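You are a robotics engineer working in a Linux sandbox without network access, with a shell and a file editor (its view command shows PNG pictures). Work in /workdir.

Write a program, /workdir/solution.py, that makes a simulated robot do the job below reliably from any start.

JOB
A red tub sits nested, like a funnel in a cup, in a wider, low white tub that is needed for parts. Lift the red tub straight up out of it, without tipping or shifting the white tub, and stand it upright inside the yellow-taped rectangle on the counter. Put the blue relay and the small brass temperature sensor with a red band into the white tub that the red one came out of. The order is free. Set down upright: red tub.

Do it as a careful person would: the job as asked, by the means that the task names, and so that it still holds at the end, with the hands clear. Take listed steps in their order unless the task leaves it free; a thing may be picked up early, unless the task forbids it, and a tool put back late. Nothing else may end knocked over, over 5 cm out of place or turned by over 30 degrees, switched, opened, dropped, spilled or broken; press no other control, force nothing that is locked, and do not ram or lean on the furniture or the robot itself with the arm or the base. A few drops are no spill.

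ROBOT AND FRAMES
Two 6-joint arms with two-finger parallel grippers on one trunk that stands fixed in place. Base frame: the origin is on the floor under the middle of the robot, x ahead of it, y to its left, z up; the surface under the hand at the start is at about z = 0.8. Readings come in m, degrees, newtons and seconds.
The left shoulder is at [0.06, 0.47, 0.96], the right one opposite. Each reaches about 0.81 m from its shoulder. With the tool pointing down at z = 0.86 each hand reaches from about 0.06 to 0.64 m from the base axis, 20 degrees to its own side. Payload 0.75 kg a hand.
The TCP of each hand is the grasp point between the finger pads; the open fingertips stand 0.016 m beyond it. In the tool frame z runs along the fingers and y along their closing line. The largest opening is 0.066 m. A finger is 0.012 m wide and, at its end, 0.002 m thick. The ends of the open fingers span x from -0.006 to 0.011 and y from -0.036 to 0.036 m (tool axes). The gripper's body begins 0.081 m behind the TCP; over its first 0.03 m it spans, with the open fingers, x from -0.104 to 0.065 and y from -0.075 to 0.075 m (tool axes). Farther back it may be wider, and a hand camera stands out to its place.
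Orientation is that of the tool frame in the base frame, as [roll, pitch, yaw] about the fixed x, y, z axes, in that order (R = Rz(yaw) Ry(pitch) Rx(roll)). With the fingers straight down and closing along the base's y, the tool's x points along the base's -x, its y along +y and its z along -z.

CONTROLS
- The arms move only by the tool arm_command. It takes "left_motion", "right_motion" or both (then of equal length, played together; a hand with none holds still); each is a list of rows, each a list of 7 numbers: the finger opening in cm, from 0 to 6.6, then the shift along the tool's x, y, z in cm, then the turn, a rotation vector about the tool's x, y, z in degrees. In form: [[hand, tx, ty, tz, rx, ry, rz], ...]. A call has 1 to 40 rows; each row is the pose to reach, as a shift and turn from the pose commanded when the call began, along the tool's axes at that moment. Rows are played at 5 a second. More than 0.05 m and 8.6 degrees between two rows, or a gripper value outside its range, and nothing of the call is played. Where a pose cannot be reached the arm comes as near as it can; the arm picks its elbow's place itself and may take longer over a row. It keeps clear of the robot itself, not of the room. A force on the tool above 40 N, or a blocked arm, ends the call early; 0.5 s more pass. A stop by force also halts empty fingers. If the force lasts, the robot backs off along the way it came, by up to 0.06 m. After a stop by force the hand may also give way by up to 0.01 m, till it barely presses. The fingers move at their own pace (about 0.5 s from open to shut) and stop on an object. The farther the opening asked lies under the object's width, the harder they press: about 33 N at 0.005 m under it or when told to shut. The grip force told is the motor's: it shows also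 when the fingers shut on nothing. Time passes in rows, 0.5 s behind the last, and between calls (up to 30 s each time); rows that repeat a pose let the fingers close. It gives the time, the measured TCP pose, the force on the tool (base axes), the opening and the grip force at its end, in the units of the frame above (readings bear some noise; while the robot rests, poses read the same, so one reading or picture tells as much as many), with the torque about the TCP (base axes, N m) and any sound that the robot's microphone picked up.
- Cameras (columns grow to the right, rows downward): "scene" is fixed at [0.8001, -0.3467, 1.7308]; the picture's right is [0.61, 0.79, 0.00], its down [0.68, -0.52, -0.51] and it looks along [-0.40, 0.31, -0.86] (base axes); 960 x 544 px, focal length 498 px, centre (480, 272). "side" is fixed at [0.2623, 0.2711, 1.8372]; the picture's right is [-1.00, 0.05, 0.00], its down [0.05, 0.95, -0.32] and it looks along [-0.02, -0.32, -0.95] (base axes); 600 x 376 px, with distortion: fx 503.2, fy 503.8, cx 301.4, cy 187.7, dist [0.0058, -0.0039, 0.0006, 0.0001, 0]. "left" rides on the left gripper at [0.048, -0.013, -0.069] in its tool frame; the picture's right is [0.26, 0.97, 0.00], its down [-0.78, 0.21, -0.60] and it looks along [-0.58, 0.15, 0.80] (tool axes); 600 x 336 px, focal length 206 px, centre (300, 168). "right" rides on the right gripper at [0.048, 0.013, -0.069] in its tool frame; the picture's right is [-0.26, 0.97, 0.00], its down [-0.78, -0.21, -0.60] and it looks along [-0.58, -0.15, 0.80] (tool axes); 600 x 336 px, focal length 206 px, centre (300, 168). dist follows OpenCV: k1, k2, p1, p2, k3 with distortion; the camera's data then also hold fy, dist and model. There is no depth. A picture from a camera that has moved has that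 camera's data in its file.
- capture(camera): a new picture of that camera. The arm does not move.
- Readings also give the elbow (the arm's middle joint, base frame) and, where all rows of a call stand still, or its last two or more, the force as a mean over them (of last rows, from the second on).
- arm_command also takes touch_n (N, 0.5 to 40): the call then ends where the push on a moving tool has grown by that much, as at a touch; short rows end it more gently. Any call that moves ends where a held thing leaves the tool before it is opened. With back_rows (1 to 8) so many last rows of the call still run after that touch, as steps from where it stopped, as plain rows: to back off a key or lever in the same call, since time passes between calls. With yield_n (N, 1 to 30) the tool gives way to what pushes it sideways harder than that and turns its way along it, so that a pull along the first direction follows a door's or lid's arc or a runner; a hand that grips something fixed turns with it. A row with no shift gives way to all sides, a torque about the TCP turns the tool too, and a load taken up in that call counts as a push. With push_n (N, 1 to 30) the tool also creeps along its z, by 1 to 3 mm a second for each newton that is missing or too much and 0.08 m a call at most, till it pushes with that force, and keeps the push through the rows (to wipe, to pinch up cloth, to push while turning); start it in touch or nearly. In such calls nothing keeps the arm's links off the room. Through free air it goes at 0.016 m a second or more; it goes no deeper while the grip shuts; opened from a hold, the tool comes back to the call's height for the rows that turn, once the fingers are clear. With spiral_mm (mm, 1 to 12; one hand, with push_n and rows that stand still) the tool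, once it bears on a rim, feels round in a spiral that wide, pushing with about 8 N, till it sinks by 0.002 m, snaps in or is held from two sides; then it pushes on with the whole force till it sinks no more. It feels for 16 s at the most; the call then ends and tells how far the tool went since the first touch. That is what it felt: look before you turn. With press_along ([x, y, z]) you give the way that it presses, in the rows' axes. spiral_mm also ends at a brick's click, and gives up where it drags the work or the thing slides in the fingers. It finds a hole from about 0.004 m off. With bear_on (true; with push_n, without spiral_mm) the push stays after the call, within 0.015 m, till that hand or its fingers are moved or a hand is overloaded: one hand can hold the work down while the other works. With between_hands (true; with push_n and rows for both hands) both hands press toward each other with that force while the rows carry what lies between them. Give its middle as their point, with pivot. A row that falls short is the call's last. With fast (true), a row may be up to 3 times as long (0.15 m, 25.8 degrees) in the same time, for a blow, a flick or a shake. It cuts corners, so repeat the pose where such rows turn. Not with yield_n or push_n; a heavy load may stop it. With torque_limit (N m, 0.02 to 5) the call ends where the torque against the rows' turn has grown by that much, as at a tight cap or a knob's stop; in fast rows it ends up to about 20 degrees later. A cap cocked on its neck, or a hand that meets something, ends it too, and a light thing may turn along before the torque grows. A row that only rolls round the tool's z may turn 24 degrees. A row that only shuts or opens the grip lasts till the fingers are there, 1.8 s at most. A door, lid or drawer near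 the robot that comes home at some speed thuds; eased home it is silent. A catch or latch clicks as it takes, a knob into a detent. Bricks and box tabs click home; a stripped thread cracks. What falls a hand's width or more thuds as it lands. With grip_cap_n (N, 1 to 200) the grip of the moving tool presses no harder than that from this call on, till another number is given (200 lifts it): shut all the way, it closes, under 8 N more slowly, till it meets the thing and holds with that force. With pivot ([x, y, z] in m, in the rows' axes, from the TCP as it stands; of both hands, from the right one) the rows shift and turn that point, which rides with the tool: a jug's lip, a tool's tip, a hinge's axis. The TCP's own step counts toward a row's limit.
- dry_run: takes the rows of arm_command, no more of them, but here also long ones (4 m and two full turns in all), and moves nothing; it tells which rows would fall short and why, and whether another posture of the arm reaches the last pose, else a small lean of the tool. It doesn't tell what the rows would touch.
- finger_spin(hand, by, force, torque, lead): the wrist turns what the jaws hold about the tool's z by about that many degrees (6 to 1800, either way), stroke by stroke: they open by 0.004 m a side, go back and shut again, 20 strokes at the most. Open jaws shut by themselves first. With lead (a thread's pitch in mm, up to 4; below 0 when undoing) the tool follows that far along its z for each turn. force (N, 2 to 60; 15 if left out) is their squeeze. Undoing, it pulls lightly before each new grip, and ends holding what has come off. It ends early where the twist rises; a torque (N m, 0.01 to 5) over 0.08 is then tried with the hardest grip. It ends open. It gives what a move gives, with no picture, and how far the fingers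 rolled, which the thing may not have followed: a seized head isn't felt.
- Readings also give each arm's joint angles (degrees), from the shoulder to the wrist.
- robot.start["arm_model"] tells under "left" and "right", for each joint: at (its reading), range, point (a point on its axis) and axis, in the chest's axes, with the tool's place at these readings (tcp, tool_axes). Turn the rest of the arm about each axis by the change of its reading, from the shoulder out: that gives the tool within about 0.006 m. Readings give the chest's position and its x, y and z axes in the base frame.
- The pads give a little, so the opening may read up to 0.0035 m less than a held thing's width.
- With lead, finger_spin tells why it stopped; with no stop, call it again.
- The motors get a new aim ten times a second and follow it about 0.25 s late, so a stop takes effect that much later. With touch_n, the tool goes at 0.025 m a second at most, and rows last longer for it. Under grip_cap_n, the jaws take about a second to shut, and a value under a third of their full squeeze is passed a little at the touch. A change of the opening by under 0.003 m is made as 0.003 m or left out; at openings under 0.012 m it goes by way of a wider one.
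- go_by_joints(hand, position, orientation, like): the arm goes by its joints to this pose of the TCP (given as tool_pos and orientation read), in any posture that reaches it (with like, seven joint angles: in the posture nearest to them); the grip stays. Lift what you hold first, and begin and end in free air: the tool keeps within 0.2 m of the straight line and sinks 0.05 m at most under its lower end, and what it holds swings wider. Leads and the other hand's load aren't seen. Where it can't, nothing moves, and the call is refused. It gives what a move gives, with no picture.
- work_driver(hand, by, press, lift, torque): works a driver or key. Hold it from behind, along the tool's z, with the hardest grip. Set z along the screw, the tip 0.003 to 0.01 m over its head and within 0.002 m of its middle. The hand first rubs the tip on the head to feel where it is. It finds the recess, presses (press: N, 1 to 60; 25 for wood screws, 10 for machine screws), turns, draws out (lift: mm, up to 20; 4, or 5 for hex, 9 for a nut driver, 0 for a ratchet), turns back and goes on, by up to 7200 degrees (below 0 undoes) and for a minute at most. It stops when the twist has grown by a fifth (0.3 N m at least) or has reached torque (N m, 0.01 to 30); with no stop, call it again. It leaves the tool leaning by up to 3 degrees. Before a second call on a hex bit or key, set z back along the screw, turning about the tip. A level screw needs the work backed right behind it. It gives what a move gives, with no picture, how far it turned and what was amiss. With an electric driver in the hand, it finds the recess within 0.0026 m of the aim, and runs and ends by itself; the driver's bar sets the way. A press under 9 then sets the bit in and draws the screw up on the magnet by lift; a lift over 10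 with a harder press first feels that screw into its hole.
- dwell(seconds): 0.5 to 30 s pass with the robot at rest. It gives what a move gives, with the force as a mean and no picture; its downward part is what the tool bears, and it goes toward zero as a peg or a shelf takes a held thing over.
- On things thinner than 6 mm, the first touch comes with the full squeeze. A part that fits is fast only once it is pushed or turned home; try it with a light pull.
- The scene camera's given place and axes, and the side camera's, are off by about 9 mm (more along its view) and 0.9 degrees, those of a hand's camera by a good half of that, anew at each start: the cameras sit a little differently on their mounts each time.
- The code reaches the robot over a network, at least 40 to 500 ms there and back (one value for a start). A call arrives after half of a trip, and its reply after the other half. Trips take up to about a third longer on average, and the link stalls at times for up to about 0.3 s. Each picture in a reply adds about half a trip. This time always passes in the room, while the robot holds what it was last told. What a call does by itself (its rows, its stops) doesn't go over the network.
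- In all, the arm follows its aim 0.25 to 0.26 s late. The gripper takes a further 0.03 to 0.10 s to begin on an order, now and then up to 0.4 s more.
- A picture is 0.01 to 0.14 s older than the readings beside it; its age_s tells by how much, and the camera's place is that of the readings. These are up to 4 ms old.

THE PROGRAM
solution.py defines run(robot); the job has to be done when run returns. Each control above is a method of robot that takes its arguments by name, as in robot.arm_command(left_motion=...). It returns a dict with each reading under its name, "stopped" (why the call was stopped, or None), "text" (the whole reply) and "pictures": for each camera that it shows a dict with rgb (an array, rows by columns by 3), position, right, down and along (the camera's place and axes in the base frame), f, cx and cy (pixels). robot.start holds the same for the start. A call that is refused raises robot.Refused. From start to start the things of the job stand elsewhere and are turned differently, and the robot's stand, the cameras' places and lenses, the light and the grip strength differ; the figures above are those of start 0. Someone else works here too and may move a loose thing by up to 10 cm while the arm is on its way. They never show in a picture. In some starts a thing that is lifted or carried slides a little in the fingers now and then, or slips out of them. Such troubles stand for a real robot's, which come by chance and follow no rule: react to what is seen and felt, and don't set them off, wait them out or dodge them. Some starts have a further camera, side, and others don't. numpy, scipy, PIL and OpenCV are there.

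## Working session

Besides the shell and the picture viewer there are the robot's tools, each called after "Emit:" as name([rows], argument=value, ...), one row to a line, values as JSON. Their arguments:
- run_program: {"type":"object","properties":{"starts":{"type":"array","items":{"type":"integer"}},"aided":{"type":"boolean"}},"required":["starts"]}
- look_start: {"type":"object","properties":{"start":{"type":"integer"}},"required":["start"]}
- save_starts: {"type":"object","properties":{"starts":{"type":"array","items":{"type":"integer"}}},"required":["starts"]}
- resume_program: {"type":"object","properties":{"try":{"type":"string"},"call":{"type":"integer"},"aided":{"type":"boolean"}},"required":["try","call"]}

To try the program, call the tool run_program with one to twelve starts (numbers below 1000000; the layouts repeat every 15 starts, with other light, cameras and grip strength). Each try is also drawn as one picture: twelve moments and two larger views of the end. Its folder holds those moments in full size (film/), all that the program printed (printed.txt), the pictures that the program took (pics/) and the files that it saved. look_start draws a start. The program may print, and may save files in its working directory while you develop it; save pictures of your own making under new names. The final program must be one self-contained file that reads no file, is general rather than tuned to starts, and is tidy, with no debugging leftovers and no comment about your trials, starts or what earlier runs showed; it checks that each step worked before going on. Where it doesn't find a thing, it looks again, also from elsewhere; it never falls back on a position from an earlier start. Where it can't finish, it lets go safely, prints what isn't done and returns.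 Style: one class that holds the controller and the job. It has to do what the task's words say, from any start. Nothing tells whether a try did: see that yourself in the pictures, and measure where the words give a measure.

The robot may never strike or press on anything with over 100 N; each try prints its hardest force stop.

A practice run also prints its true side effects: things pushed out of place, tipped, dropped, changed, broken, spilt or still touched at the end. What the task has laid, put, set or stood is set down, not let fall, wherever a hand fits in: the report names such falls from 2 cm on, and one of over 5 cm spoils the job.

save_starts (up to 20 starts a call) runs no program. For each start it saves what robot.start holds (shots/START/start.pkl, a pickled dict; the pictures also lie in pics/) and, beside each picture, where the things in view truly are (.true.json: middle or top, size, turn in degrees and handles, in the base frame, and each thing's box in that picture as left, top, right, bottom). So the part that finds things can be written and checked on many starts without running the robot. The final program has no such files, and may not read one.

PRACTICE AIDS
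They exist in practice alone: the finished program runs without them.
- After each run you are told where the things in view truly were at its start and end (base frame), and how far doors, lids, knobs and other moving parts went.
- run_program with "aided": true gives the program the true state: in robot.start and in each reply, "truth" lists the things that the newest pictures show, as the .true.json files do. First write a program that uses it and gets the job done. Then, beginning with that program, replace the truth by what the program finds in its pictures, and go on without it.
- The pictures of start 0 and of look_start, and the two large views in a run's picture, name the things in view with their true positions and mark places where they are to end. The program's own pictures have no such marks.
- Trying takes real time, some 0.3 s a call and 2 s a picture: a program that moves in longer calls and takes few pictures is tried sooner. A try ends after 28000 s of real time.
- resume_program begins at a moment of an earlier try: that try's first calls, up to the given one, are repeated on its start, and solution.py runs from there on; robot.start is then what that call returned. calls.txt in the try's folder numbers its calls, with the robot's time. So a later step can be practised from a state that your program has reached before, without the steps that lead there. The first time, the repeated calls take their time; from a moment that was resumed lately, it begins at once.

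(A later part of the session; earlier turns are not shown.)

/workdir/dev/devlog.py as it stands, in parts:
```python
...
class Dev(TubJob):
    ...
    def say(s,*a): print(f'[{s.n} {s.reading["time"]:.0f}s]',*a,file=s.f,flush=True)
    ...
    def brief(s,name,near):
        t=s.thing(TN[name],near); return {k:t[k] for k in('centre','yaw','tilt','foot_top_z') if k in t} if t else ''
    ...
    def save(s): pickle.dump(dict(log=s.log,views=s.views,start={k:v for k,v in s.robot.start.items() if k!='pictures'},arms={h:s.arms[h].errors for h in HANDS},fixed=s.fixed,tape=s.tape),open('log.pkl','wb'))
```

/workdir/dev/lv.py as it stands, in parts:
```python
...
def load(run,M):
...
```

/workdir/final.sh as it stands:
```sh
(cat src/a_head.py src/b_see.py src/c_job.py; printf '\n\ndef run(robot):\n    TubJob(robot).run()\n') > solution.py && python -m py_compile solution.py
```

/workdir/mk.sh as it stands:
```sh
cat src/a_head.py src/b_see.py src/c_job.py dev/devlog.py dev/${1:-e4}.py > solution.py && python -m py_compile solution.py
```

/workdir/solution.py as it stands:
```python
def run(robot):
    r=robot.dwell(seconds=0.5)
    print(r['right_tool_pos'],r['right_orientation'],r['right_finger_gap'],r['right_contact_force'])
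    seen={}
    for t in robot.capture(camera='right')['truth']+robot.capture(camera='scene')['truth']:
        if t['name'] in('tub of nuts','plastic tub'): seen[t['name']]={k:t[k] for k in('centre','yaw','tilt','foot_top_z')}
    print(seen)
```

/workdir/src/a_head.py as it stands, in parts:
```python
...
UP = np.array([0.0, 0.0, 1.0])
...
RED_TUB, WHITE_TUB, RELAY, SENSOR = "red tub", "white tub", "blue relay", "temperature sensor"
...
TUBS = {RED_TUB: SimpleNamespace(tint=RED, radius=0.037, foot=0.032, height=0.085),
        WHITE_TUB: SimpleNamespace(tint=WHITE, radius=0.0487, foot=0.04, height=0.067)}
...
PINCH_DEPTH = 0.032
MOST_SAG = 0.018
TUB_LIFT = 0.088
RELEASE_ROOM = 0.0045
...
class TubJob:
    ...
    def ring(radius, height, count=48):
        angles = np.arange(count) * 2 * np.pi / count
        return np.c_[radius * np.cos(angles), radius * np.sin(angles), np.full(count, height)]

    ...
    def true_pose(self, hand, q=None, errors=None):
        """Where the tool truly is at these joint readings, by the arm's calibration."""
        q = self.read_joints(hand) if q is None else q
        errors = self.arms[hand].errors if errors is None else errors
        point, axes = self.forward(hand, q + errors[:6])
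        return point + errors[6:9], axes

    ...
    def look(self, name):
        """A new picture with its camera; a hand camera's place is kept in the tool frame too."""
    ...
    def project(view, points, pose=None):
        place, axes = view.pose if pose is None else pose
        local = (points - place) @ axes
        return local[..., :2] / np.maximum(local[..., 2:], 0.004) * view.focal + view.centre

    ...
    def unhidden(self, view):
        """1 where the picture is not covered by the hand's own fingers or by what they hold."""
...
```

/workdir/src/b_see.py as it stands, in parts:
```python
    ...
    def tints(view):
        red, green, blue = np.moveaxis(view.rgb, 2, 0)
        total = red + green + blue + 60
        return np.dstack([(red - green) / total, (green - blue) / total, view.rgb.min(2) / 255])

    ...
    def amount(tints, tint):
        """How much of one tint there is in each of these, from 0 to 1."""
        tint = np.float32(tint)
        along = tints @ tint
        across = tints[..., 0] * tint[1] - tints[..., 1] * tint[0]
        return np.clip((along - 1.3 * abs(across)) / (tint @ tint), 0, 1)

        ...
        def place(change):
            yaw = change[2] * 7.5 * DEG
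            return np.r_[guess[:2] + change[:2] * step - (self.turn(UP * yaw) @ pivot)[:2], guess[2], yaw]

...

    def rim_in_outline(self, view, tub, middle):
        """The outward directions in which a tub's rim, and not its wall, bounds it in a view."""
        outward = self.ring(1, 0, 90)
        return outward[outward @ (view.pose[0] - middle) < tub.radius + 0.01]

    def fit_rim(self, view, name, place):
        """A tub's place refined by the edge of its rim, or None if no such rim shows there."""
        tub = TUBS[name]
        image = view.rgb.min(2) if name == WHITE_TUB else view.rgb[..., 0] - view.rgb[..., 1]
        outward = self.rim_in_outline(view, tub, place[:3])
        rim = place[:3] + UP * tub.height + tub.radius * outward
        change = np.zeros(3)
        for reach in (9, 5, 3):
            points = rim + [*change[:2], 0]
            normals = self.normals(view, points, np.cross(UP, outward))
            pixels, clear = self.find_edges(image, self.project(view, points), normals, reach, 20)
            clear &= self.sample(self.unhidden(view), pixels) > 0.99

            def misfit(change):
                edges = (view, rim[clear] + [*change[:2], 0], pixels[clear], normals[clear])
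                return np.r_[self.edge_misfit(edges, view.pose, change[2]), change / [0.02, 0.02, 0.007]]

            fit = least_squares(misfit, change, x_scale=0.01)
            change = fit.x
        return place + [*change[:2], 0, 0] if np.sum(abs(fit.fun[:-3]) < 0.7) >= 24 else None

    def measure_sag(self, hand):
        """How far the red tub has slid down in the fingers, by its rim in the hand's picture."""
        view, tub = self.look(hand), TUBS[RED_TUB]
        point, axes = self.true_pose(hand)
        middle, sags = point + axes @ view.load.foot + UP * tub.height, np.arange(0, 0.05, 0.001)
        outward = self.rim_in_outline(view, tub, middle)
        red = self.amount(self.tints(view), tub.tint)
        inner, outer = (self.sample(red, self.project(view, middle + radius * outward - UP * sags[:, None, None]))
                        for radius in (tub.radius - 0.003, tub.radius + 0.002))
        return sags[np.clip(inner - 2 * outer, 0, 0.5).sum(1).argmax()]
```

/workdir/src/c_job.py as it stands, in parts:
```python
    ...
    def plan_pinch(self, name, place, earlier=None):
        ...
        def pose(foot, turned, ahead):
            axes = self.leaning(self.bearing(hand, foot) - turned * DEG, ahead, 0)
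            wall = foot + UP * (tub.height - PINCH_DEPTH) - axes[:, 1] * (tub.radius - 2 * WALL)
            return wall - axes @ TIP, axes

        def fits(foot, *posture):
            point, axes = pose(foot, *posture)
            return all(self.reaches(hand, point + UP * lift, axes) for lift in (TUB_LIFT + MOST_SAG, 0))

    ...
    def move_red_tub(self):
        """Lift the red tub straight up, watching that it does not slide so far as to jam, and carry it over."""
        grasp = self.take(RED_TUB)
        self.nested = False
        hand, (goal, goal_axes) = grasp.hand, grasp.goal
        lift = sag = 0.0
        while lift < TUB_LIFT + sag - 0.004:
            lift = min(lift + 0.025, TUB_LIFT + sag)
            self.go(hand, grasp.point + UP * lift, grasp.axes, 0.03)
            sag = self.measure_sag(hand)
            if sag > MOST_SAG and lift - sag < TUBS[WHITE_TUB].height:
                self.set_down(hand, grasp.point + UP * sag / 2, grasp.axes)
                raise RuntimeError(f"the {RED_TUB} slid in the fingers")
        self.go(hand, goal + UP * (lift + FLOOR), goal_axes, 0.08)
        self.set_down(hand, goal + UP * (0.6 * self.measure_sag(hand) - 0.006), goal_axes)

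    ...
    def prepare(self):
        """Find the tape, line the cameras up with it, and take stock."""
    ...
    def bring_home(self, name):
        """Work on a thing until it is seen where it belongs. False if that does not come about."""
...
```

View /workdir/pics/sheet.png

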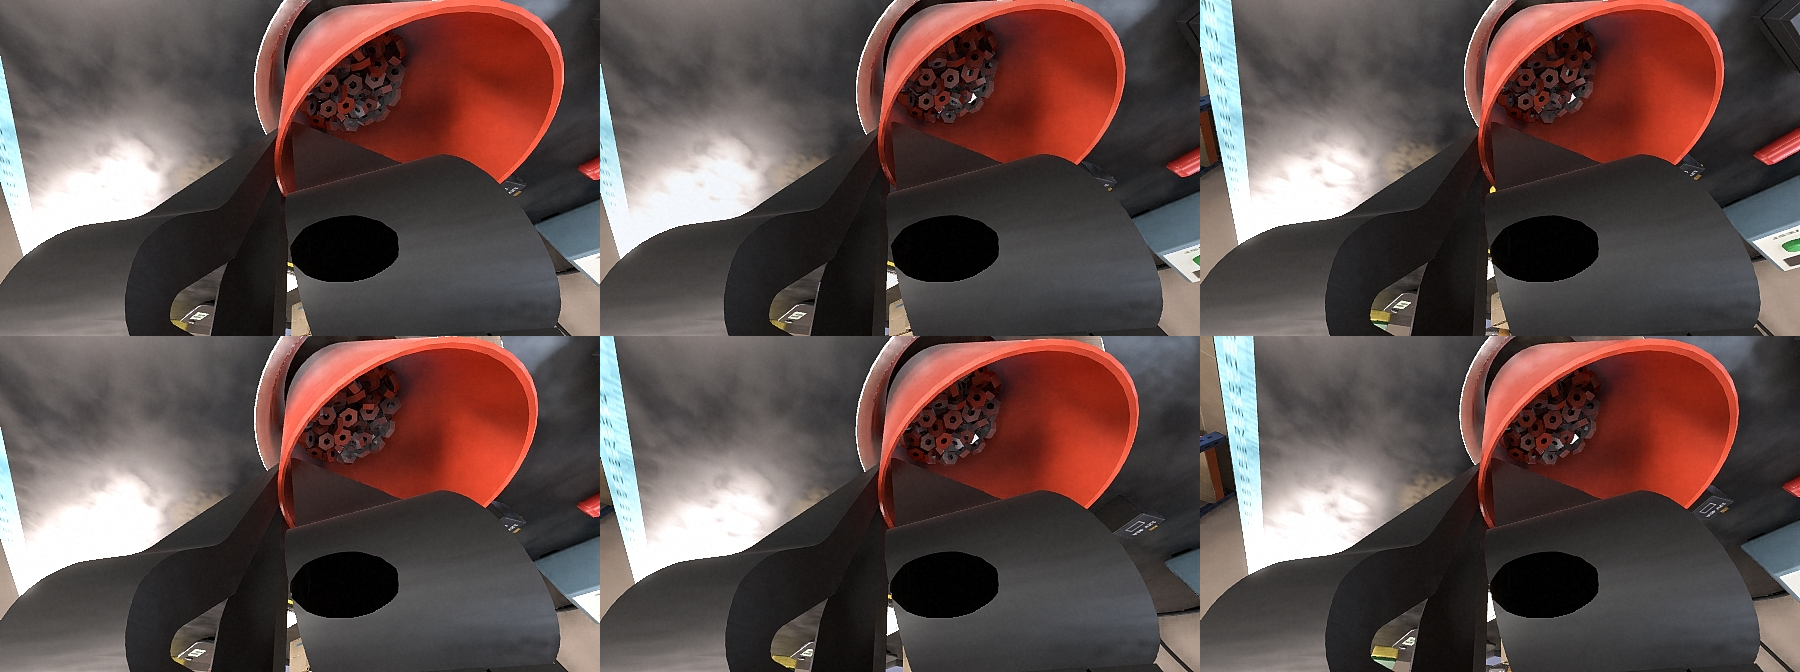

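Emit:
resume_program(try="024_start224", call=151, aided=true)

```text
start 224: the program ran to its end; ended at 309 s after 3 calls; force stops 0; side effects: nut tub is still touched; picture: runs/031_start224/film.png
truly, at the start (base frame, m): tub of nuts middle [0.5, -0.15, 0.846], turned -90.0 degrees; packing area top [0.645, -0.31, 0.8], turned -90.0 degrees; relay middle [0.42, -0.094, 0.813], turned -87.0 degrees; plastic tub middle [0.5, -0.15, 0.833], turned -90.0 degrees; temperature sensor middle [0.539, 0.026, 0.809], turned -51.0 degrees; control module M 52 middle [0.635, 0.0, 0.813], turned -84.0 degrees; cable lug middle [0.612, 0.21, 0.808], turned -27.0 degrees; cable lug middle [0.61, 0.204, 0.811], turned -95.0 degrees; cable lug middle [0.618, 0.189, 0.807], turned 96.0 degrees; cable lug middle [0.622, 0.178, 0.815], turned 172.0 degrees; cable lug middle [0.629, 0.186, 0.807], turned 95.0 degrees; cable lug middle [0.625, 0.233, 0.812], turned 69.0 degrees; cable lug middle [0.639, 0.179, 0.811], turned 127.0 degrees
truly, at the end (base frame, m): tub of nuts middle [0.5, -0.155, 0.887], turned -91.0 degrees; packing area top [0.645, -0.31, 0.8], turned -90.0 degrees; relay middle [0.42, -0.094, 0.813], turned -87.0 degrees; plastic tub middle [0.499, -0.153, 0.834], turned -90.0 degrees; temperature sensor middle [0.539, 0.026, 0.809], turned -51.0 degrees; relay middle [0.695, -0.143, 0.813], turned -70.0 degrees; right catch middle [0.325, 0.564, 0.83], turned to 110.0 degrees (shut 0.0, open 110.0); control module M 52 middle [0.635, 0.0, 0.813], turned -84.0 degrees; open organiser middle [0.41, 0.638, 0.821], turned -90.0 degrees; weighing tub middle [0.79, -0.25, 0.843], turned -90.0 degrees; left catch middle [0.326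, 0.714, 0.83], turned to 110.0 degrees (shut 0.0, open 110.0); marker pen middle [0.75, -0.02, 0.809], turned -85.0 degrees; organiser lid middle [0.552, 0.637, 0.884], turned to 147.0 degrees (shut 0.0, open 140.0); left catch middle [0.627, 0.491, 0.844], turned to 0.0 degrees (shut 0.0, open 110.0); goods-in pad middle [0.645, -0.52, 0.804], turned 180.0 degrees; cable lug middle [0.622, 0.178, 0.815], turned 172.0 degrees
truly, parts that move: right catch turns from 0 (shut) to 110 (open) degrees: 110 at the start, 110 to 110 on the way, 110 at the end; left catch turns from 0 (shut) to 110 (open) degrees: 110 at the start, 110 to 110 on the way, 110 at the end; organiser lid turns from 0 (shut) to 140 (open) degrees: 147 at the start, 147 to 147 on the way, 147 at the end; left catch turns from 0 (shut) to 110 (open) degrees: 0 at the start, 0 to 0 on the way, 0 at the end; test button slides from 0 (shut) to 3 (open) mm: -0 at the start, -0 to -0 on the way, -0 at the end
[0.4782, -0.181, 0.9182] [178.1, -0.3, 139.8] 0.0026 [-0.2, 0.5, -11.4]
{'tub of nuts': {'centre': [0.5, -0.155, 0.887], 'yaw': -91.0, 'tilt': 3, 'foot_top_z': [0.841, 0.932]}, 'plastic tub': {'centre': [0.499, -0.153, 0.834], 'yaw': -90.0, 'tilt': 0, 'foot_top_z': [0.8, 0.867]}}
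```

```bash
cd /workdir && python - <<'EOF'
def sub(p,old,new):
    s=open(p).read(); assert s.count(old)==1,(p,old); open(p,'w').write(s.replace(old,new))
s=open('src/b_see.py').read()
i=s.index('    def measure_sag')
s=s[:i]+'''    def measure_sag(self, hand):
        """How much lower than expected the red tub is in the fingers, by its outline in the hand's picture."""
        view, tub = self.look(hand), TUBS[RED_TUB]
        point, axes = self.true_pose(hand)
        body = point + axes @ view.load.foot + np.vstack([self.ring(tub.foot, 0), self.ring(tub.radius, tub.height)])
        red = (np.minimum(self.amount(self.tints(view), tub.tint), 0.5) - 0.25) * self.unhidden(view)

        def red_within(sag):
            outline = cv2.convexHull(np.int32(self.project(view, body - UP * sag)))
            return red[cv2.fillConvexPoly(np.zeros(red.shape, np.uint8), outline, 1) > 0].sum()

        return max(np.arange(-0.012, 0.04, 0.001), key=red_within)
'''
open('src/b_see.py','w').write(s)
sub('src/b_see.py','''    def rim_in_outline(self, view, tub, middle):
        """The outward directions in which a tub's rim, and not its wall, bounds it in a view."""
        outward = self.ring(1, 0, 90)
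        return outward[outward @ (view.pose[0] - middle) < tub.radius + 0.01]

''','')
sub('src/b_see.py','''        """A tub's place refined by the edge of its rim, or None if no such rim shows there."""
''','''        """A tub's place refined by its rim, as far as that is its outline, or None if no such rim shows there."""
''')
sub('src/b_see.py','''        outward = self.rim_in_outline(view, tub, place[:3])
''','''        outward = self.ring(1, 0, 90)
        outward = outward[outward @ (view.pose[0] - place[:3]) < tub.radius + 0.01]
''')
sub('src/a_head.py','MOST_SAG = 0.018\n','MOST_SAG = 0.009\n')
sub('src/c_job.py','for lift in (TUB_LIFT + MOST_SAG, 0))','for lift in (TUB_LIFT + 2 * MOST_SAG, 0))')
sub('src/c_job.py','''        """Lift the red tub straight up, watching that it does not slide so far as to jam, and carry it over."""''',
'''        """Lift the red tub straight up and carry it over. If it slides on its way out, set it back for a new grip."""''')
sub('src/c_job.py','''        lift = sag = 0.0
''','''        at_rest, lift, sag = self.measure_sag(hand), 0.0, 0.0
''')
sub('src/c_job.py','''            sag = self.measure_sag(hand)
''','''            sag = max(self.measure_sag(hand) - at_rest, 0.0)
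''')
sub('src/c_job.py','(0.6 * self.measure_sag(hand) - 0.006)','(0.6 * (self.measure_sag(hand) - at_rest) - 0.007)')
EOF
grep -n rim_in_outline src/*.py
cat > dev/e12.py <<'EOF'
def run(robot):
    j=Dev(robot)
    try: j.prepare(); print(j.bring_home(RED_TUB)); j.look('scene'); j.say('END',j.brief(WHITE_TUB,None),j.brief(RED_TUB,None))
    except Exception: print(traceback.format_exc())
    finally: j.save()
    raise SystemError('partial practice only')
EOF
sh mk.sh e12
```

```text
(no output)
```

Emit:
run_program(starts=[224,29,30,211,21,5], aided=true)

```text
start 224: the program crashed; ended at 117 s after 55 calls; force stops 0; side effects: none; picture: runs/032_start224/film.png
truly, at the start (base frame, m): tub of nuts middle [0.5, -0.15, 0.846], turned -90.0 degrees; packing area top [0.645, -0.31, 0.8], turned -90.0 degrees; relay middle [0.42, -0.094, 0.813], turned -87.0 degrees; plastic tub middle [0.5, -0.15, 0.833], turned -90.0 degrees; temperature sensor middle [0.539, 0.026, 0.809], turned -51.0 degrees; control module M 52 middle [0.635, 0.0, 0.813], turned -84.0 degrees; cable lug middle [0.612, 0.21, 0.808], turned -27.0 degrees; cable lug middle [0.61, 0.204, 0.811], turned -95.0 degrees; cable lug middle [0.618, 0.189, 0.807], turned 96.0 degrees; cable lug middle [0.622, 0.178, 0.815], turned 172.0 degrees; cable lug middle [0.629, 0.186, 0.807], turned 95.0 degrees; cable lug middle [0.625, 0.233, 0.812], turned 69.0 degrees; cable lug middle [0.639, 0.179, 0.811], turned 127.0 degrees
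truly, at the end (base frame, m): tub of nuts middle [0.623, -0.309, 0.843], turned -111.0 degrees; packing area top [0.645, -0.31, 0.8], turned -90.0 degrees; relay middle [0.42, -0.094, 0.813], turned -87.0 degrees; plastic tub middle [0.5, -0.15, 0.834], turned -90.0 degrees; temperature sensor middle [0.539, 0.026, 0.809], turned -51.0 degrees; weighing tub middle [0.79, -0.25, 0.843], turned -90.0 degrees; relay middle [0.695, -0.143, 0.813], turned -70.0 degrees; right catch middle [0.325, 0.564, 0.83], turned to 110.0 degrees (shut 0.0, open 110.0); goods-in pad middle [0.645, -0.52, 0.804], turned 180.0 degrees; mailer tuck flap middle [0.775, -0.499, 0.838], turned to 0.5 degrees (shut -17.0, open 90.0); mailer tab middle [0.772, -0.52, 0.85], turned to 0.0 degrees (shut 0.0, open 150.0); mailer left dust flap middle [0.857, -0.4, 0.844], turned to 0.6 degrees (shut -11.0, open 85.0); open organiser middle [0.41, 0.638, 0.821], turned -90.0 degrees; mailer lid middle [0.858, -0.5, 0.862], turned to -0.0 degrees (shut 0.0, open 125.0); organiser lid middle [0.552, 0.637, 0.884], turned to 147.0 degrees (shut 0.0, open 140.0); empty mailer middle [0.855, -0.5, 0.831], turned -90.0 degrees
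truly, parts that move: right catch turns from 0 (shut) to 110 (open) degrees: 110 at the start, 110 to 110 on the way, 110 at the end; organiser lid turns from 0 (shut) to 140 (open) degrees: 147 at the start, 147 to 147 on the way, 147 at the end; left catch turns from 0 (shut) to 110 (open) degrees: 0 at the start, 0 to 0 on the way, 0 at the end; right catch turns from 0 (shut) to 110 (open) degrees: 0 at the start, 0 to 0 on the way, 0 at the end; mailer tuck flap turns from -17 (shut) to 90 (open) degrees: 0.5 at the start, 0.5 to 0.5 on the way, 0.5 at the end; right catch turns from 0 (shut) to 110 (open) degrees: 110 at the start, 110 to 110 on the way, 110 at the end; mailer tab turns from 0 (shut) to 150 (open) degrees: 0 at the start, 0 to 0 on the way, 0 at the end; mailer left dust flap turns from -11 (shut) to 85 (open) degrees: 0.6 at the start, 0.6 to 0.6 on the way, 0.6 at the end
True
Traceback (most recent call last):
  File "solution.py", line 1219, in run
    raise SystemError('partial practice only')
SystemError: partial practice only

start 29: the program crashed; ended at 174 s after 83 calls; force stops 0; side effects: none; picture: runs/032_start29/film.png
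truly, at the start (base frame, m): tub of nuts middle [0.5, -0.15, 0.846], turned -90.0 degrees; packing area top [0.645, -0.31, 0.8], turned -90.0 degrees; relay middle [0.42, -0.094, 0.813], turned -87.0 degrees; plastic tub middle [0.5, -0.15, 0.833], turned -90.0 degrees; temperature sensor middle [0.539, 0.026, 0.809], turned -51.0 degrees; relay middle [0.695, -0.143, 0.813], turned -70.0 degrees; control module M 52 middle [0.635, 0.0, 0.813], turned -84.0 degrees; cable lug middle [0.611, 0.21, 0.808], turned -27.0 degrees; cable lug middle [0.61, 0.204, 0.811], turned -95.0 degrees; cable lug middle [0.618, 0.189, 0.807], turned 96.0 degrees; cable lug middle [0.622, 0.179, 0.815], turned 172.0 degrees; cable lug middle [0.629, 0.186, 0.807], turned 95.0 degrees; cable lug middle [0.625, 0.233, 0.812], turned 69.0 degrees; goods-in pad middle [0.645, -0.52, 0.804], turned 180.0 degrees; cable lug middle [0.639, 0.179, 0.811], turned 127.0 degrees
truly, at the end (base frame, m): tub of nuts middle [0.623, -0.309, 0.843], turned -103.0 degrees; packing area top [0.645, -0.31, 0.8], turned -90.0 degrees; relay middle [0.42, -0.094, 0.813], turned -87.0 degrees; plastic tub middle [0.498, -0.152, 0.834], turned -90.0 degrees; temperature sensor middle [0.539, 0.026, 0.809], turned -51.0 degrees; weighing tub middle [0.79, -0.25, 0.843], turned -90.0 degrees; relay middle [0.695, -0.143, 0.813], turned -70.0 degrees; right catch middle [0.324, 0.564, 0.83], turned to 110.0 degrees (shut 0.0, open 110.0); goods-in pad middle [0.645, -0.52, 0.804], turned 180.0 degrees; mailer tuck flap middle [0.775, -0.499, 0.838], turned to 0.5 degrees (shut -17.0, open 90.0); mailer tab middle [0.772, -0.52, 0.85], turned to 0.0 degrees (shut 0.0, open 150.0); mailer left dust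 flap middle [0.857, -0.4, 0.844], turned to 0.6 degrees (shut -11.0, open 85.0); open organiser middle [0.41, 0.638, 0.821], turned -90.0 degrees; mailer lid middle [0.858, -0.5, 0.862], turned to -0.0 degrees (shut 0.0, open 125.0); organiser lid middle [0.552, 0.637, 0.884], turned to 147.0 degrees (shut 0.0, open 140.0); empty mailer middle [0.855, -0.5, 0.831], turned -90.0 degrees
truly, parts that move: right catch turns from 0 (shut) to 110 (open) degrees: 110 at the start, 110 to 110 on the way, 110 at the end; organiser lid turns from 0 (shut) to 140 (open) degrees: 147 at the start, 147 to 147 on the way, 147 at the end; left catch turns from 0 (shut) to 110 (open) degrees: 0 at the start, 0 to 0 on the way, 0 at the end; right catch turns from 0 (shut) to 110 (open) degrees: 0 at the start, 0 to 0 on the way, 0 at the end; mailer tuck flap turns from -17 (shut) to 90 (open) degrees: 0.5 at the start, 0.5 to 0.5 on the way, 0.5 at the end; mailer tab turns from 0 (shut) to 150 (open) degrees: 0 at the start, 0 to 0 on the way, 0 at the end; mailer left dust flap turns from -11 (shut) to 85 (open) degrees: 0.6 at the start, 0.6 to 0.6 on the way, 0.6 at the end; test button slides from 0 (shut) to 3 (open) mm: -0 at the start, -0 to -0 on the way, -0 at the end
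Setback: the red tub slid in the fingers.
True
Traceback (most recent call last):
  File "solution.py", line 1219, in run
    raise SystemError('partial practice only')
SystemError: partial practice only

start 30: the program crashed; ended at 117 s after 55 calls; force stops 0; side effects: none; picture: runs/032_start30/film.png
truly, at the start (base frame, m): tub of nuts middle [0.4, -0.1, 0.846], turned -90.0 degrees; packing area top [0.545, -0.26, 0.8], turned -90.0 degrees; relay middle [0.225, 0.055, 0.813], turned 82.0 degrees; plastic tub middle [0.4, -0.1, 0.833], turned -90.0 degrees; temperature sensor middle [0.428, 0.167, 0.809], turned 3.0 degrees; control module M 52 middle [0.535, 0.05, 0.813], turned -84.0 degrees; cable lug middle [0.522, 0.229, 0.815], turned 172.0 degrees; cable lug middle [0.518, 0.239, 0.807], turned 96.0 degrees; cable lug middle [0.51, 0.254, 0.811], turned -95.0 degrees; cable lug middle [0.512, 0.26, 0.808], turned -27.0 degrees; cable lug middle [0.529, 0.236, 0.807], turned 95.0 degrees; cable lug middle [0.539, 0.229, 0.811], turned 127.0 degrees; cable lug middle [0.516, 0.252, 0.804], turned -139.0 degrees; cable lug middle [0.525, 0.283, 0.812], turned 69.0 degrees; cable lug middle [0.546, 0.233, 0.804], turned -63.0 degrees; cable lug middle [0.536, 0.267, 0.807], turned -44.0 degrees
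truly, at the end (base frame, m): tub of nuts middle [0.545, -0.261, 0.843], turned -107.0 degrees; packing area top [0.545, -0.26, 0.8], turned -90.0 degrees; relay middle [0.225, 0.055, 0.813], turned 82.0 degrees; plastic tub middle [0.4, -0.1, 0.834], turned -90.0 degrees; temperature sensor middle [0.428, 0.167, 0.809], turned 3.0 degrees; weighing tub middle [0.69, -0.2, 0.843], turned -90.0 degrees; relay middle [0.595, -0.093, 0.813], turned -70.0 degrees; goods-in pad middle [0.545, -0.47, 0.804], turned 180.0 degrees; mailer tuck flap middle [0.675, -0.449, 0.838], turned to 0.5 degrees (shut -17.0, open 90.0); mailer left dust flap middle [0.757, -0.35, 0.844], turned to 0.6 degrees (shut -11.0, open 85.0); mailer tab middle [0.672, -0.47, 0.85], turned to 0.0 degrees (shut 0.0, open 150.0); mailer lid middle [0.758, -0.45, 0.862], turned to -0.0 degrees (shut 0.0, open 125.0); organiser lid middle [0.452, 0.687, 0.884], turned to 147.0 degrees (shut 0.0, open 140.0); left catch middle [0.527, 0.541, 0.844], turned to 0.0 degrees (shut 0.0, open 110.0); empty mailer middle [0.755, -0.45, 0.831], turned -90.0 degrees; right catch middle [0.548, 0.392, 0.844], turned to 0.0 degrees (shut 0.0, open 110.0)
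truly, parts that move: organiser lid turns from 0 (shut) to 140 (open) degrees: 147 at the start, 147 to 147 on the way, 147 at the end; left catch turns from 0 (shut) to 110 (open) degrees: 0 at the start, 0 to 0 on the way, 0 at the end; right catch turns from 0 (shut) to 110 (open) degrees: 0 at the start, 0 to 0 on the way, 0 at the end; organiser lid turns from 0 (shut) to 140 (open) degrees: -0 at the start, -0 to -0 on the way, -0 at the end; left catch turns from 0 (shut) to 110 (open) degrees: 110 at the start, 110 to 110 on the way, 110 at the end; left catch turns from 0 (shut) to 110 (open) degrees: 0 at the start, 0 to 0 on the way, 0 at the end; mailer tab turns from 0 (shut) to 150 (open) degrees: 0 at the start, 0 to 0 on the way, 0 at the end; mailer tuck flap turns from -17 (shut) to 90 (open) degrees: 0.5 at the start, 0.5 to 0.5 on the way, 0.5 at the end
True
Traceback (most recent call last):
  File "solution.py", line 1219, in run
    raise SystemError('partial practice only')
SystemError: partial practice only

start 211: the program crashed; ended at 115 s after 55 calls; force stops 0; side effects: none; picture: runs/032_start211/film.png
truly, at the start (base frame, m): tub of nuts middle [0.5, -0.1, 0.846], turned -90.0 degrees; packing area top [0.645, -0.26, 0.8], turned -90.0 degrees; relay middle [0.386, -0.099, 0.813], turned 42.0 degrees; plastic tub middle [0.5, -0.1, 0.833], turned -90.0 degrees; temperature sensor middle [0.47, 0.101, 0.809], turned -138.0 degrees
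truly, at the end (base frame, m): tub of nuts middle [0.624, -0.317, 0.843], turned -116.0 degrees; packing area top [0.645, -0.26, 0.8], turned -90.0 degrees; relay middle [0.386, -0.099, 0.813], turned 42.0 degrees; plastic tub middle [0.5, -0.1, 0.834], turned -90.0 degrees; temperature sensor middle [0.47, 0.101, 0.809], turned -138.0 degrees; goods-in pad middle [0.645, -0.47, 0.804], turned 180.0 degrees; mailer tuck flap middle [0.775, -0.449, 0.838], turned to 0.5 degrees (shut -17.0, open 90.0); mailer tab middle [0.772, -0.47, 0.85], turned to 0.0 degrees (shut 0.0, open 150.0); weighing tub middle [0.79, -0.2, 0.843], turned -90.0 degrees; right catch middle [0.324, 0.614, 0.83], turned to 110.0 degrees (shut 0.0, open 110.0); mailer left dust flap middle [0.857, -0.35, 0.844], turned to 0.6 degrees (shut -11.0, open 85.0); relay middle [0.695, -0.093, 0.813], turned -70.0 degrees; mailer lid middle [0.858, -0.45, 0.862], turned to -0.0 degrees (shut 0.0, open 125.0); empty mailer middle [0.855, -0.45, 0.831], turned -90.0 degrees; open organiser middle [0.41, 0.688, 0.821], turned -90.0 degrees; organiser lid middle [0.552, 0.687, 0.884], turned to 147.0 degrees (shut 0.0, open 140.0)
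truly, parts that move: right catch turns from 0 (shut) to 110 (open) degrees: 110 at the start, 110 to 110 on the way, 110 at the end; organiser lid turns from 0 (shut) to 140 (open) degrees: 147 at the start, 147 to 147 on the way, 147 at the end; left catch turns from 0 (shut) to 110 (open) degrees: 110 at the start, 110 to 110 on the way, 110 at the end; left catch turns from 0 (shut) to 110 (open) degrees: 0 at the start, 0 to 0 on the way, 0 at the end; right catch turns from 0 (shut) to 110 (open) degrees: 0 at the start, 0 to 0 on the way, 0 at the end; organiser lid turns from 0 (shut) to 140 (open) degrees: -0 at the start, -0 to -0 on the way, -0 at the end; organiser lid turns from 0 (shut) to 140 (open) degrees: 147 at the start, 147 to 147 on the way, 147 at the end; mailer tab turns from 0 (shut) to 150 (open) degrees: 0 at the start, 0 to 0 on the way, 0 at the end
True
Traceback (most recent call last):
  File "solution.py", line 1219, in run
    raise SystemError('partial practice only')
SystemError: partial practice only

start 21: the program crashed; ended at 105 s after 55 calls; force stops 0; side effects: none; picture: runs/032_start21/film.png
truly, at the start (base frame, m): tub of nuts middle [0.4, -0.15, 0.846], turned -90.0 degrees; packing area top [0.545, -0.31, 0.8], turned -90.0 degrees; relay middle [0.223, -0.103, 0.813], turned 6.0 degrees; plastic tub middle [0.4, -0.15, 0.833], turned -90.0 degrees; temperature sensor middle [0.356, -0.004, 0.809], turned 32.0 degrees; goods-in pad middle [0.545, -0.52, 0.804], turned 180.0 degrees; control module M 52 middle [0.535, 0.0, 0.813], turned -84.0 degrees; cable lug middle [0.522, 0.179, 0.815], turned 172.0 degrees; cable lug middle [0.518, 0.189, 0.807], turned 96.0 degrees; cable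 lug middle [0.51, 0.204, 0.811], turned -95.0 degrees; cable lug middle [0.529, 0.186, 0.807], turned 95.0 degrees; cable lug middle [0.512, 0.21, 0.808], turned -27.0 degrees; cable lug middle [0.539, 0.179, 0.811], turned 127.0 degrees; cable lug middle [0.516, 0.202, 0.804], turned -139.0 degrees; cable lug middle [0.525, 0.233, 0.812], turned 69.0 degrees; mailer tab middle [0.672, -0.52, 0.85], turned to 0.0 degrees (shut 0.0, open 150.0)
truly, at the end (base frame, m): tub of nuts middle [0.545, -0.31, 0.843], turned -111.0 degrees; packing area top [0.545, -0.31, 0.8], turned -90.0 degrees; relay middle [0.223, -0.103, 0.813], turned 6.0 degrees; plastic tub middle [0.4, -0.15, 0.834], turned -90.0 degrees; temperature sensor middle [0.356, -0.004, 0.809], turned 32.0 degrees; weighing tub middle [0.69, -0.25, 0.843], turned -90.0 degrees; relay middle [0.595, -0.143, 0.813], turned -70.0 degrees; goods-in pad middle [0.545, -0.52, 0.804], turned 180.0 degrees; mailer tuck flap middle [0.675, -0.499, 0.838], turned to 0.5 degrees (shut -17.0, open 90.0); right catch middle [0.225, 0.564, 0.83], turned to 110.0 degrees (shut 0.0, open 110.0); mailer left dust flap middle [0.757, -0.4, 0.844], turned to 0.6 degrees (shut -11.0, open 85.0); mailer tab middle [0.672, -0.52, 0.85], turned to 0.0 degrees (shut 0.0, open 150.0); organiser lid middle [0.452, 0.637, 0.884], turned to 147.0 degrees (shut 0.0, open 140.0); open organiser middle [0.31, 0.638, 0.821], turned -90.0 degrees; mailer lid middle [0.758, -0.5, 0.862], turned to -0.0 degrees (shut 0.0, open 125.0); empty mailer middle [0.755, -0.5, 0.831], turned -90.0 degrees
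truly, parts that move: mailer tab turns from 0 (shut) to 150 (open) degrees: 0 at the start, 0 to 0 on the way, 0 at the end; organiser lid turns from 0 (shut) to 140 (open) degrees: 147 at the start, 147 to 147 on the way, 147 at the end; right catch turns from 0 (shut) to 110 (open) degrees: 0 at the start, 0 to 110 on the way, 110 at the end; organiser lid turns from 0 (shut) to 140 (open) degrees: -0 at the start, -0 to -0 on the way, -0 at the end; right catch turns from 0 (shut) to 110 (open) degrees: 110 at the start, 110 to 110 on the way, 110 at the end; right catch turns from 0 (shut) to 110 (open) degrees: 0 at the start, 0 to 0 on the way, 0 at the end; left catch turns from 0 (shut) to 110 (open) degrees: 110 at the start, 110 to 110 on the way, 110 at the end; mailer tuck flap turns from -17 (shut) to 90 (open) degrees: 0.5 at the start, 0.5 to 0.5 on the way, 0.5 at the end
True
Traceback (most recent call last):
  File "solution.py", line 1219, in run
    raise SystemError('partial practice only')
SystemError: partial practice only

start 5: the program crashed; ended at 148 s after 87 calls; force stops 0; side effects: none; picture: runs/032_start5/film.png
truly, at the start (base frame, m): tub of nuts middle [0.4, -0.1, 0.846], turned -90.0 degrees; packing area top [0.545, -0.26, 0.8], turned -90.0 degrees; relay middle [0.317, -0.074, 0.813], turned 144.0 degrees; plastic tub middle [0.4, -0.1, 0.833], turned -90.0 degrees; temperature sensor middle [0.397, 0.166, 0.809], turned 99.0 degrees; control module M 52 middle [0.535, 0.05, 0.813], turned -84.0 degrees; cable lug middle [0.522, 0.229, 0.815], turned 172.0 degrees; cable lug middle [0.518, 0.239, 0.807], turned 96.0 degrees; cable lug middle [0.51, 0.254, 0.811], turned -95.0 degrees; cable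 lug middle [0.511, 0.26, 0.808], turned -27.0 degrees; cable lug middle [0.529, 0.236, 0.807], turned 95.0 degrees; cable lug middle [0.539, 0.229, 0.811], turned 127.0 degrees; cable lug middle [0.516, 0.252, 0.804], turned -139.0 degrees; cable lug middle [0.525, 0.283, 0.812], turned 69.0 degrees; cable lug middle [0.536, 0.267, 0.807], turned -44.0 degrees; cable lug middle [0.565, 0.243, 0.81], turned 58.0 degrees
truly, at the end (base frame, m): tub of nuts middle [0.549, -0.26, 0.843], turned -119.0 degrees; packing area top [0.545, -0.26, 0.8], turned -90.0 degrees; relay middle [0.317, -0.074, 0.813], turned 144.0 degrees; plastic tub middle [0.403, -0.103, 0.834], turned -92.0 degrees; temperature sensor middle [0.397, 0.166, 0.809], turned 99.0 degrees; weighing tub middle [0.69, -0.2, 0.843], turned -90.0 degrees; relay middle [0.595, -0.093, 0.813], turned -70.0 degrees; goods-in pad middle [0.545, -0.47, 0.804], turned 180.0 degrees; mailer tuck flap middle [0.675, -0.449, 0.838], turned to 0.5 degrees (shut -17.0, open 90.0); mailer left dust flap middle [0.757, -0.35, 0.844], turned to 0.6 degrees (shut -11.0, open 85.0); mailer tab middle [0.672, -0.47, 0.85], turned to 0.0 degrees (shut 0.0, open 150.0); right catch middle [0.224, 0.614, 0.83], turned to 110.0 degrees (shut 0.0, open 110.0); mailer lid middle [0.758, -0.45, 0.862], turned to -0.0 degrees (shut 0.0, open 125.0); organiser lid middle [0.452, 0.687, 0.884], turned to 147.0 degrees (shut 0.0, open 140.0); left catch middle [0.527, 0.541, 0.844], turned to 0.0 degrees (shut 0.0, open 110.0); empty mailer middle [0.755, -0.45, 0.831], turned -90.0 degrees
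truly, parts that move: organiser lid turns from 0 (shut) to 140 (open) degrees: 147 at the start, 147 to 147 on the way, 147 at the end; left catch turns from 0 (shut) to 110 (open) degrees: 0 at the start, 0 to 0 on the way, 0 at the end; right catch turns from 0 (shut) to 110 (open) degrees: 0 at the start, 0 to 110 on the way, 110 at the end; organiser lid turns from 0 (shut) to 140 (open) degrees: -0 at the start, -0 to -0 on the way, -0 at the end; right catch turns from 0 (shut) to 110 (open) degrees: 110 at the start, 110 to 110 on the way, 110 at the end; right catch turns from 0 (shut) to 110 (open) degrees: 0 at the start, 0 to 0 on the way, 0 at the end; mailer tab turns from 0 (shut) to 150 (open) degrees: 0 at the start, 0 to 0 on the way, 0 at the end; mailer tuck flap turns from -17 (shut) to 90 (open) degrees: 0.5 at the start, 0.5 to 0.5 on the way, 0.5 at the end
Setback: the red tub slid in the fingers.
True
Traceback (most recent call last):
  File "solution.py", line 1219, in run
    raise SystemError('partial practice only')
SystemError: partial practice only
```

```bash
cd /workdir && cat > dev/sg3.py <<'EOF'
import re,glob,sys,ast,numpy as np
for f in sorted(glob.glob(f'runs/{sys.argv[1]}*/dev.txt')):
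    out=[]
    for l in open(f):
        if 'GRASP red' in l: out.append('|'); base=None
        m=re.search(r'SAG (\S+) \[(.*?)\] (\{.*\})',l)
        if m:
            t=ast.literal_eval(m[3]); d=float(m[2].split()[2])-t['centre'][2]; s=float(m[1])
            if base is None: base=(s,d); out.append(f'rest{s*1000:.0f}')
            else: out.append(f'{(s-base[0])*1000:.0f}/{(d-base[1])*1000:.0f}')
        if 'LETGO' in l: out.append('foot'+re.search(r"foot_top_z': \[(.*?),",l)[1])
        if 'FAIL' in l or 'STOPPED' in l: out.append(l.strip())
        if 'END' in l: out.append('white'+re.search(r"centre': (\[.*?\])",l)[1])
    print(f[5:-8],*out)
EOF
python dev/sg3.py 032
```

```text
032_start21 | rest-2 1/0 0/0 0/0 1/-0 1/-0 foot0.8 white[0.4, -0.15, 0.834]
032_start211 | rest-2 0/1 0/1 1/1 1/1 1/-1 foot0.8 white[0.5, -0.1, 0.834]
032_start224 | rest-4 2/2 2/2 3/2 2/2 2/0 foot0.8 white[0.5, -0.15, 0.834]
032_start29 | rest-4 11/11 foot0.803 | rest-4 1/2 1/3 0/3 1/3 2/1 foot0.8 white[0.498, -0.152, 0.834]
032_start30 | rest0 0/0 0/1 0/0 0/0 2/2 foot0.8 white[0.4, -0.1, 0.834]
032_start5 | rest1 2/1 2/1 12/11 foot0.804 | rest1 1/1 1/1 0/2 1/2 1/3 foot0.8 white[0.403, -0.103, 0.834]
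```

```bash
cd /workdir && sed -i 's/^MOST_SAG = 0.009/MOST_SAG = 0.007/' src/a_head.py && sed -i 's|TUB_LIFT + 2 \* MOST_SAG|TUB_LIFT + PINCH_DEPTH / 2|' src/c_job.py && sh final.sh && cp solution.py final_v3.py && diff final_v2.py final_v3.py | grep -c '^[<>]'; awk 'length>120' solution.py | wc -l; tail -4 solution.py
```

```text
38
0


def run(robot):
    TubJob(robot).run()
```

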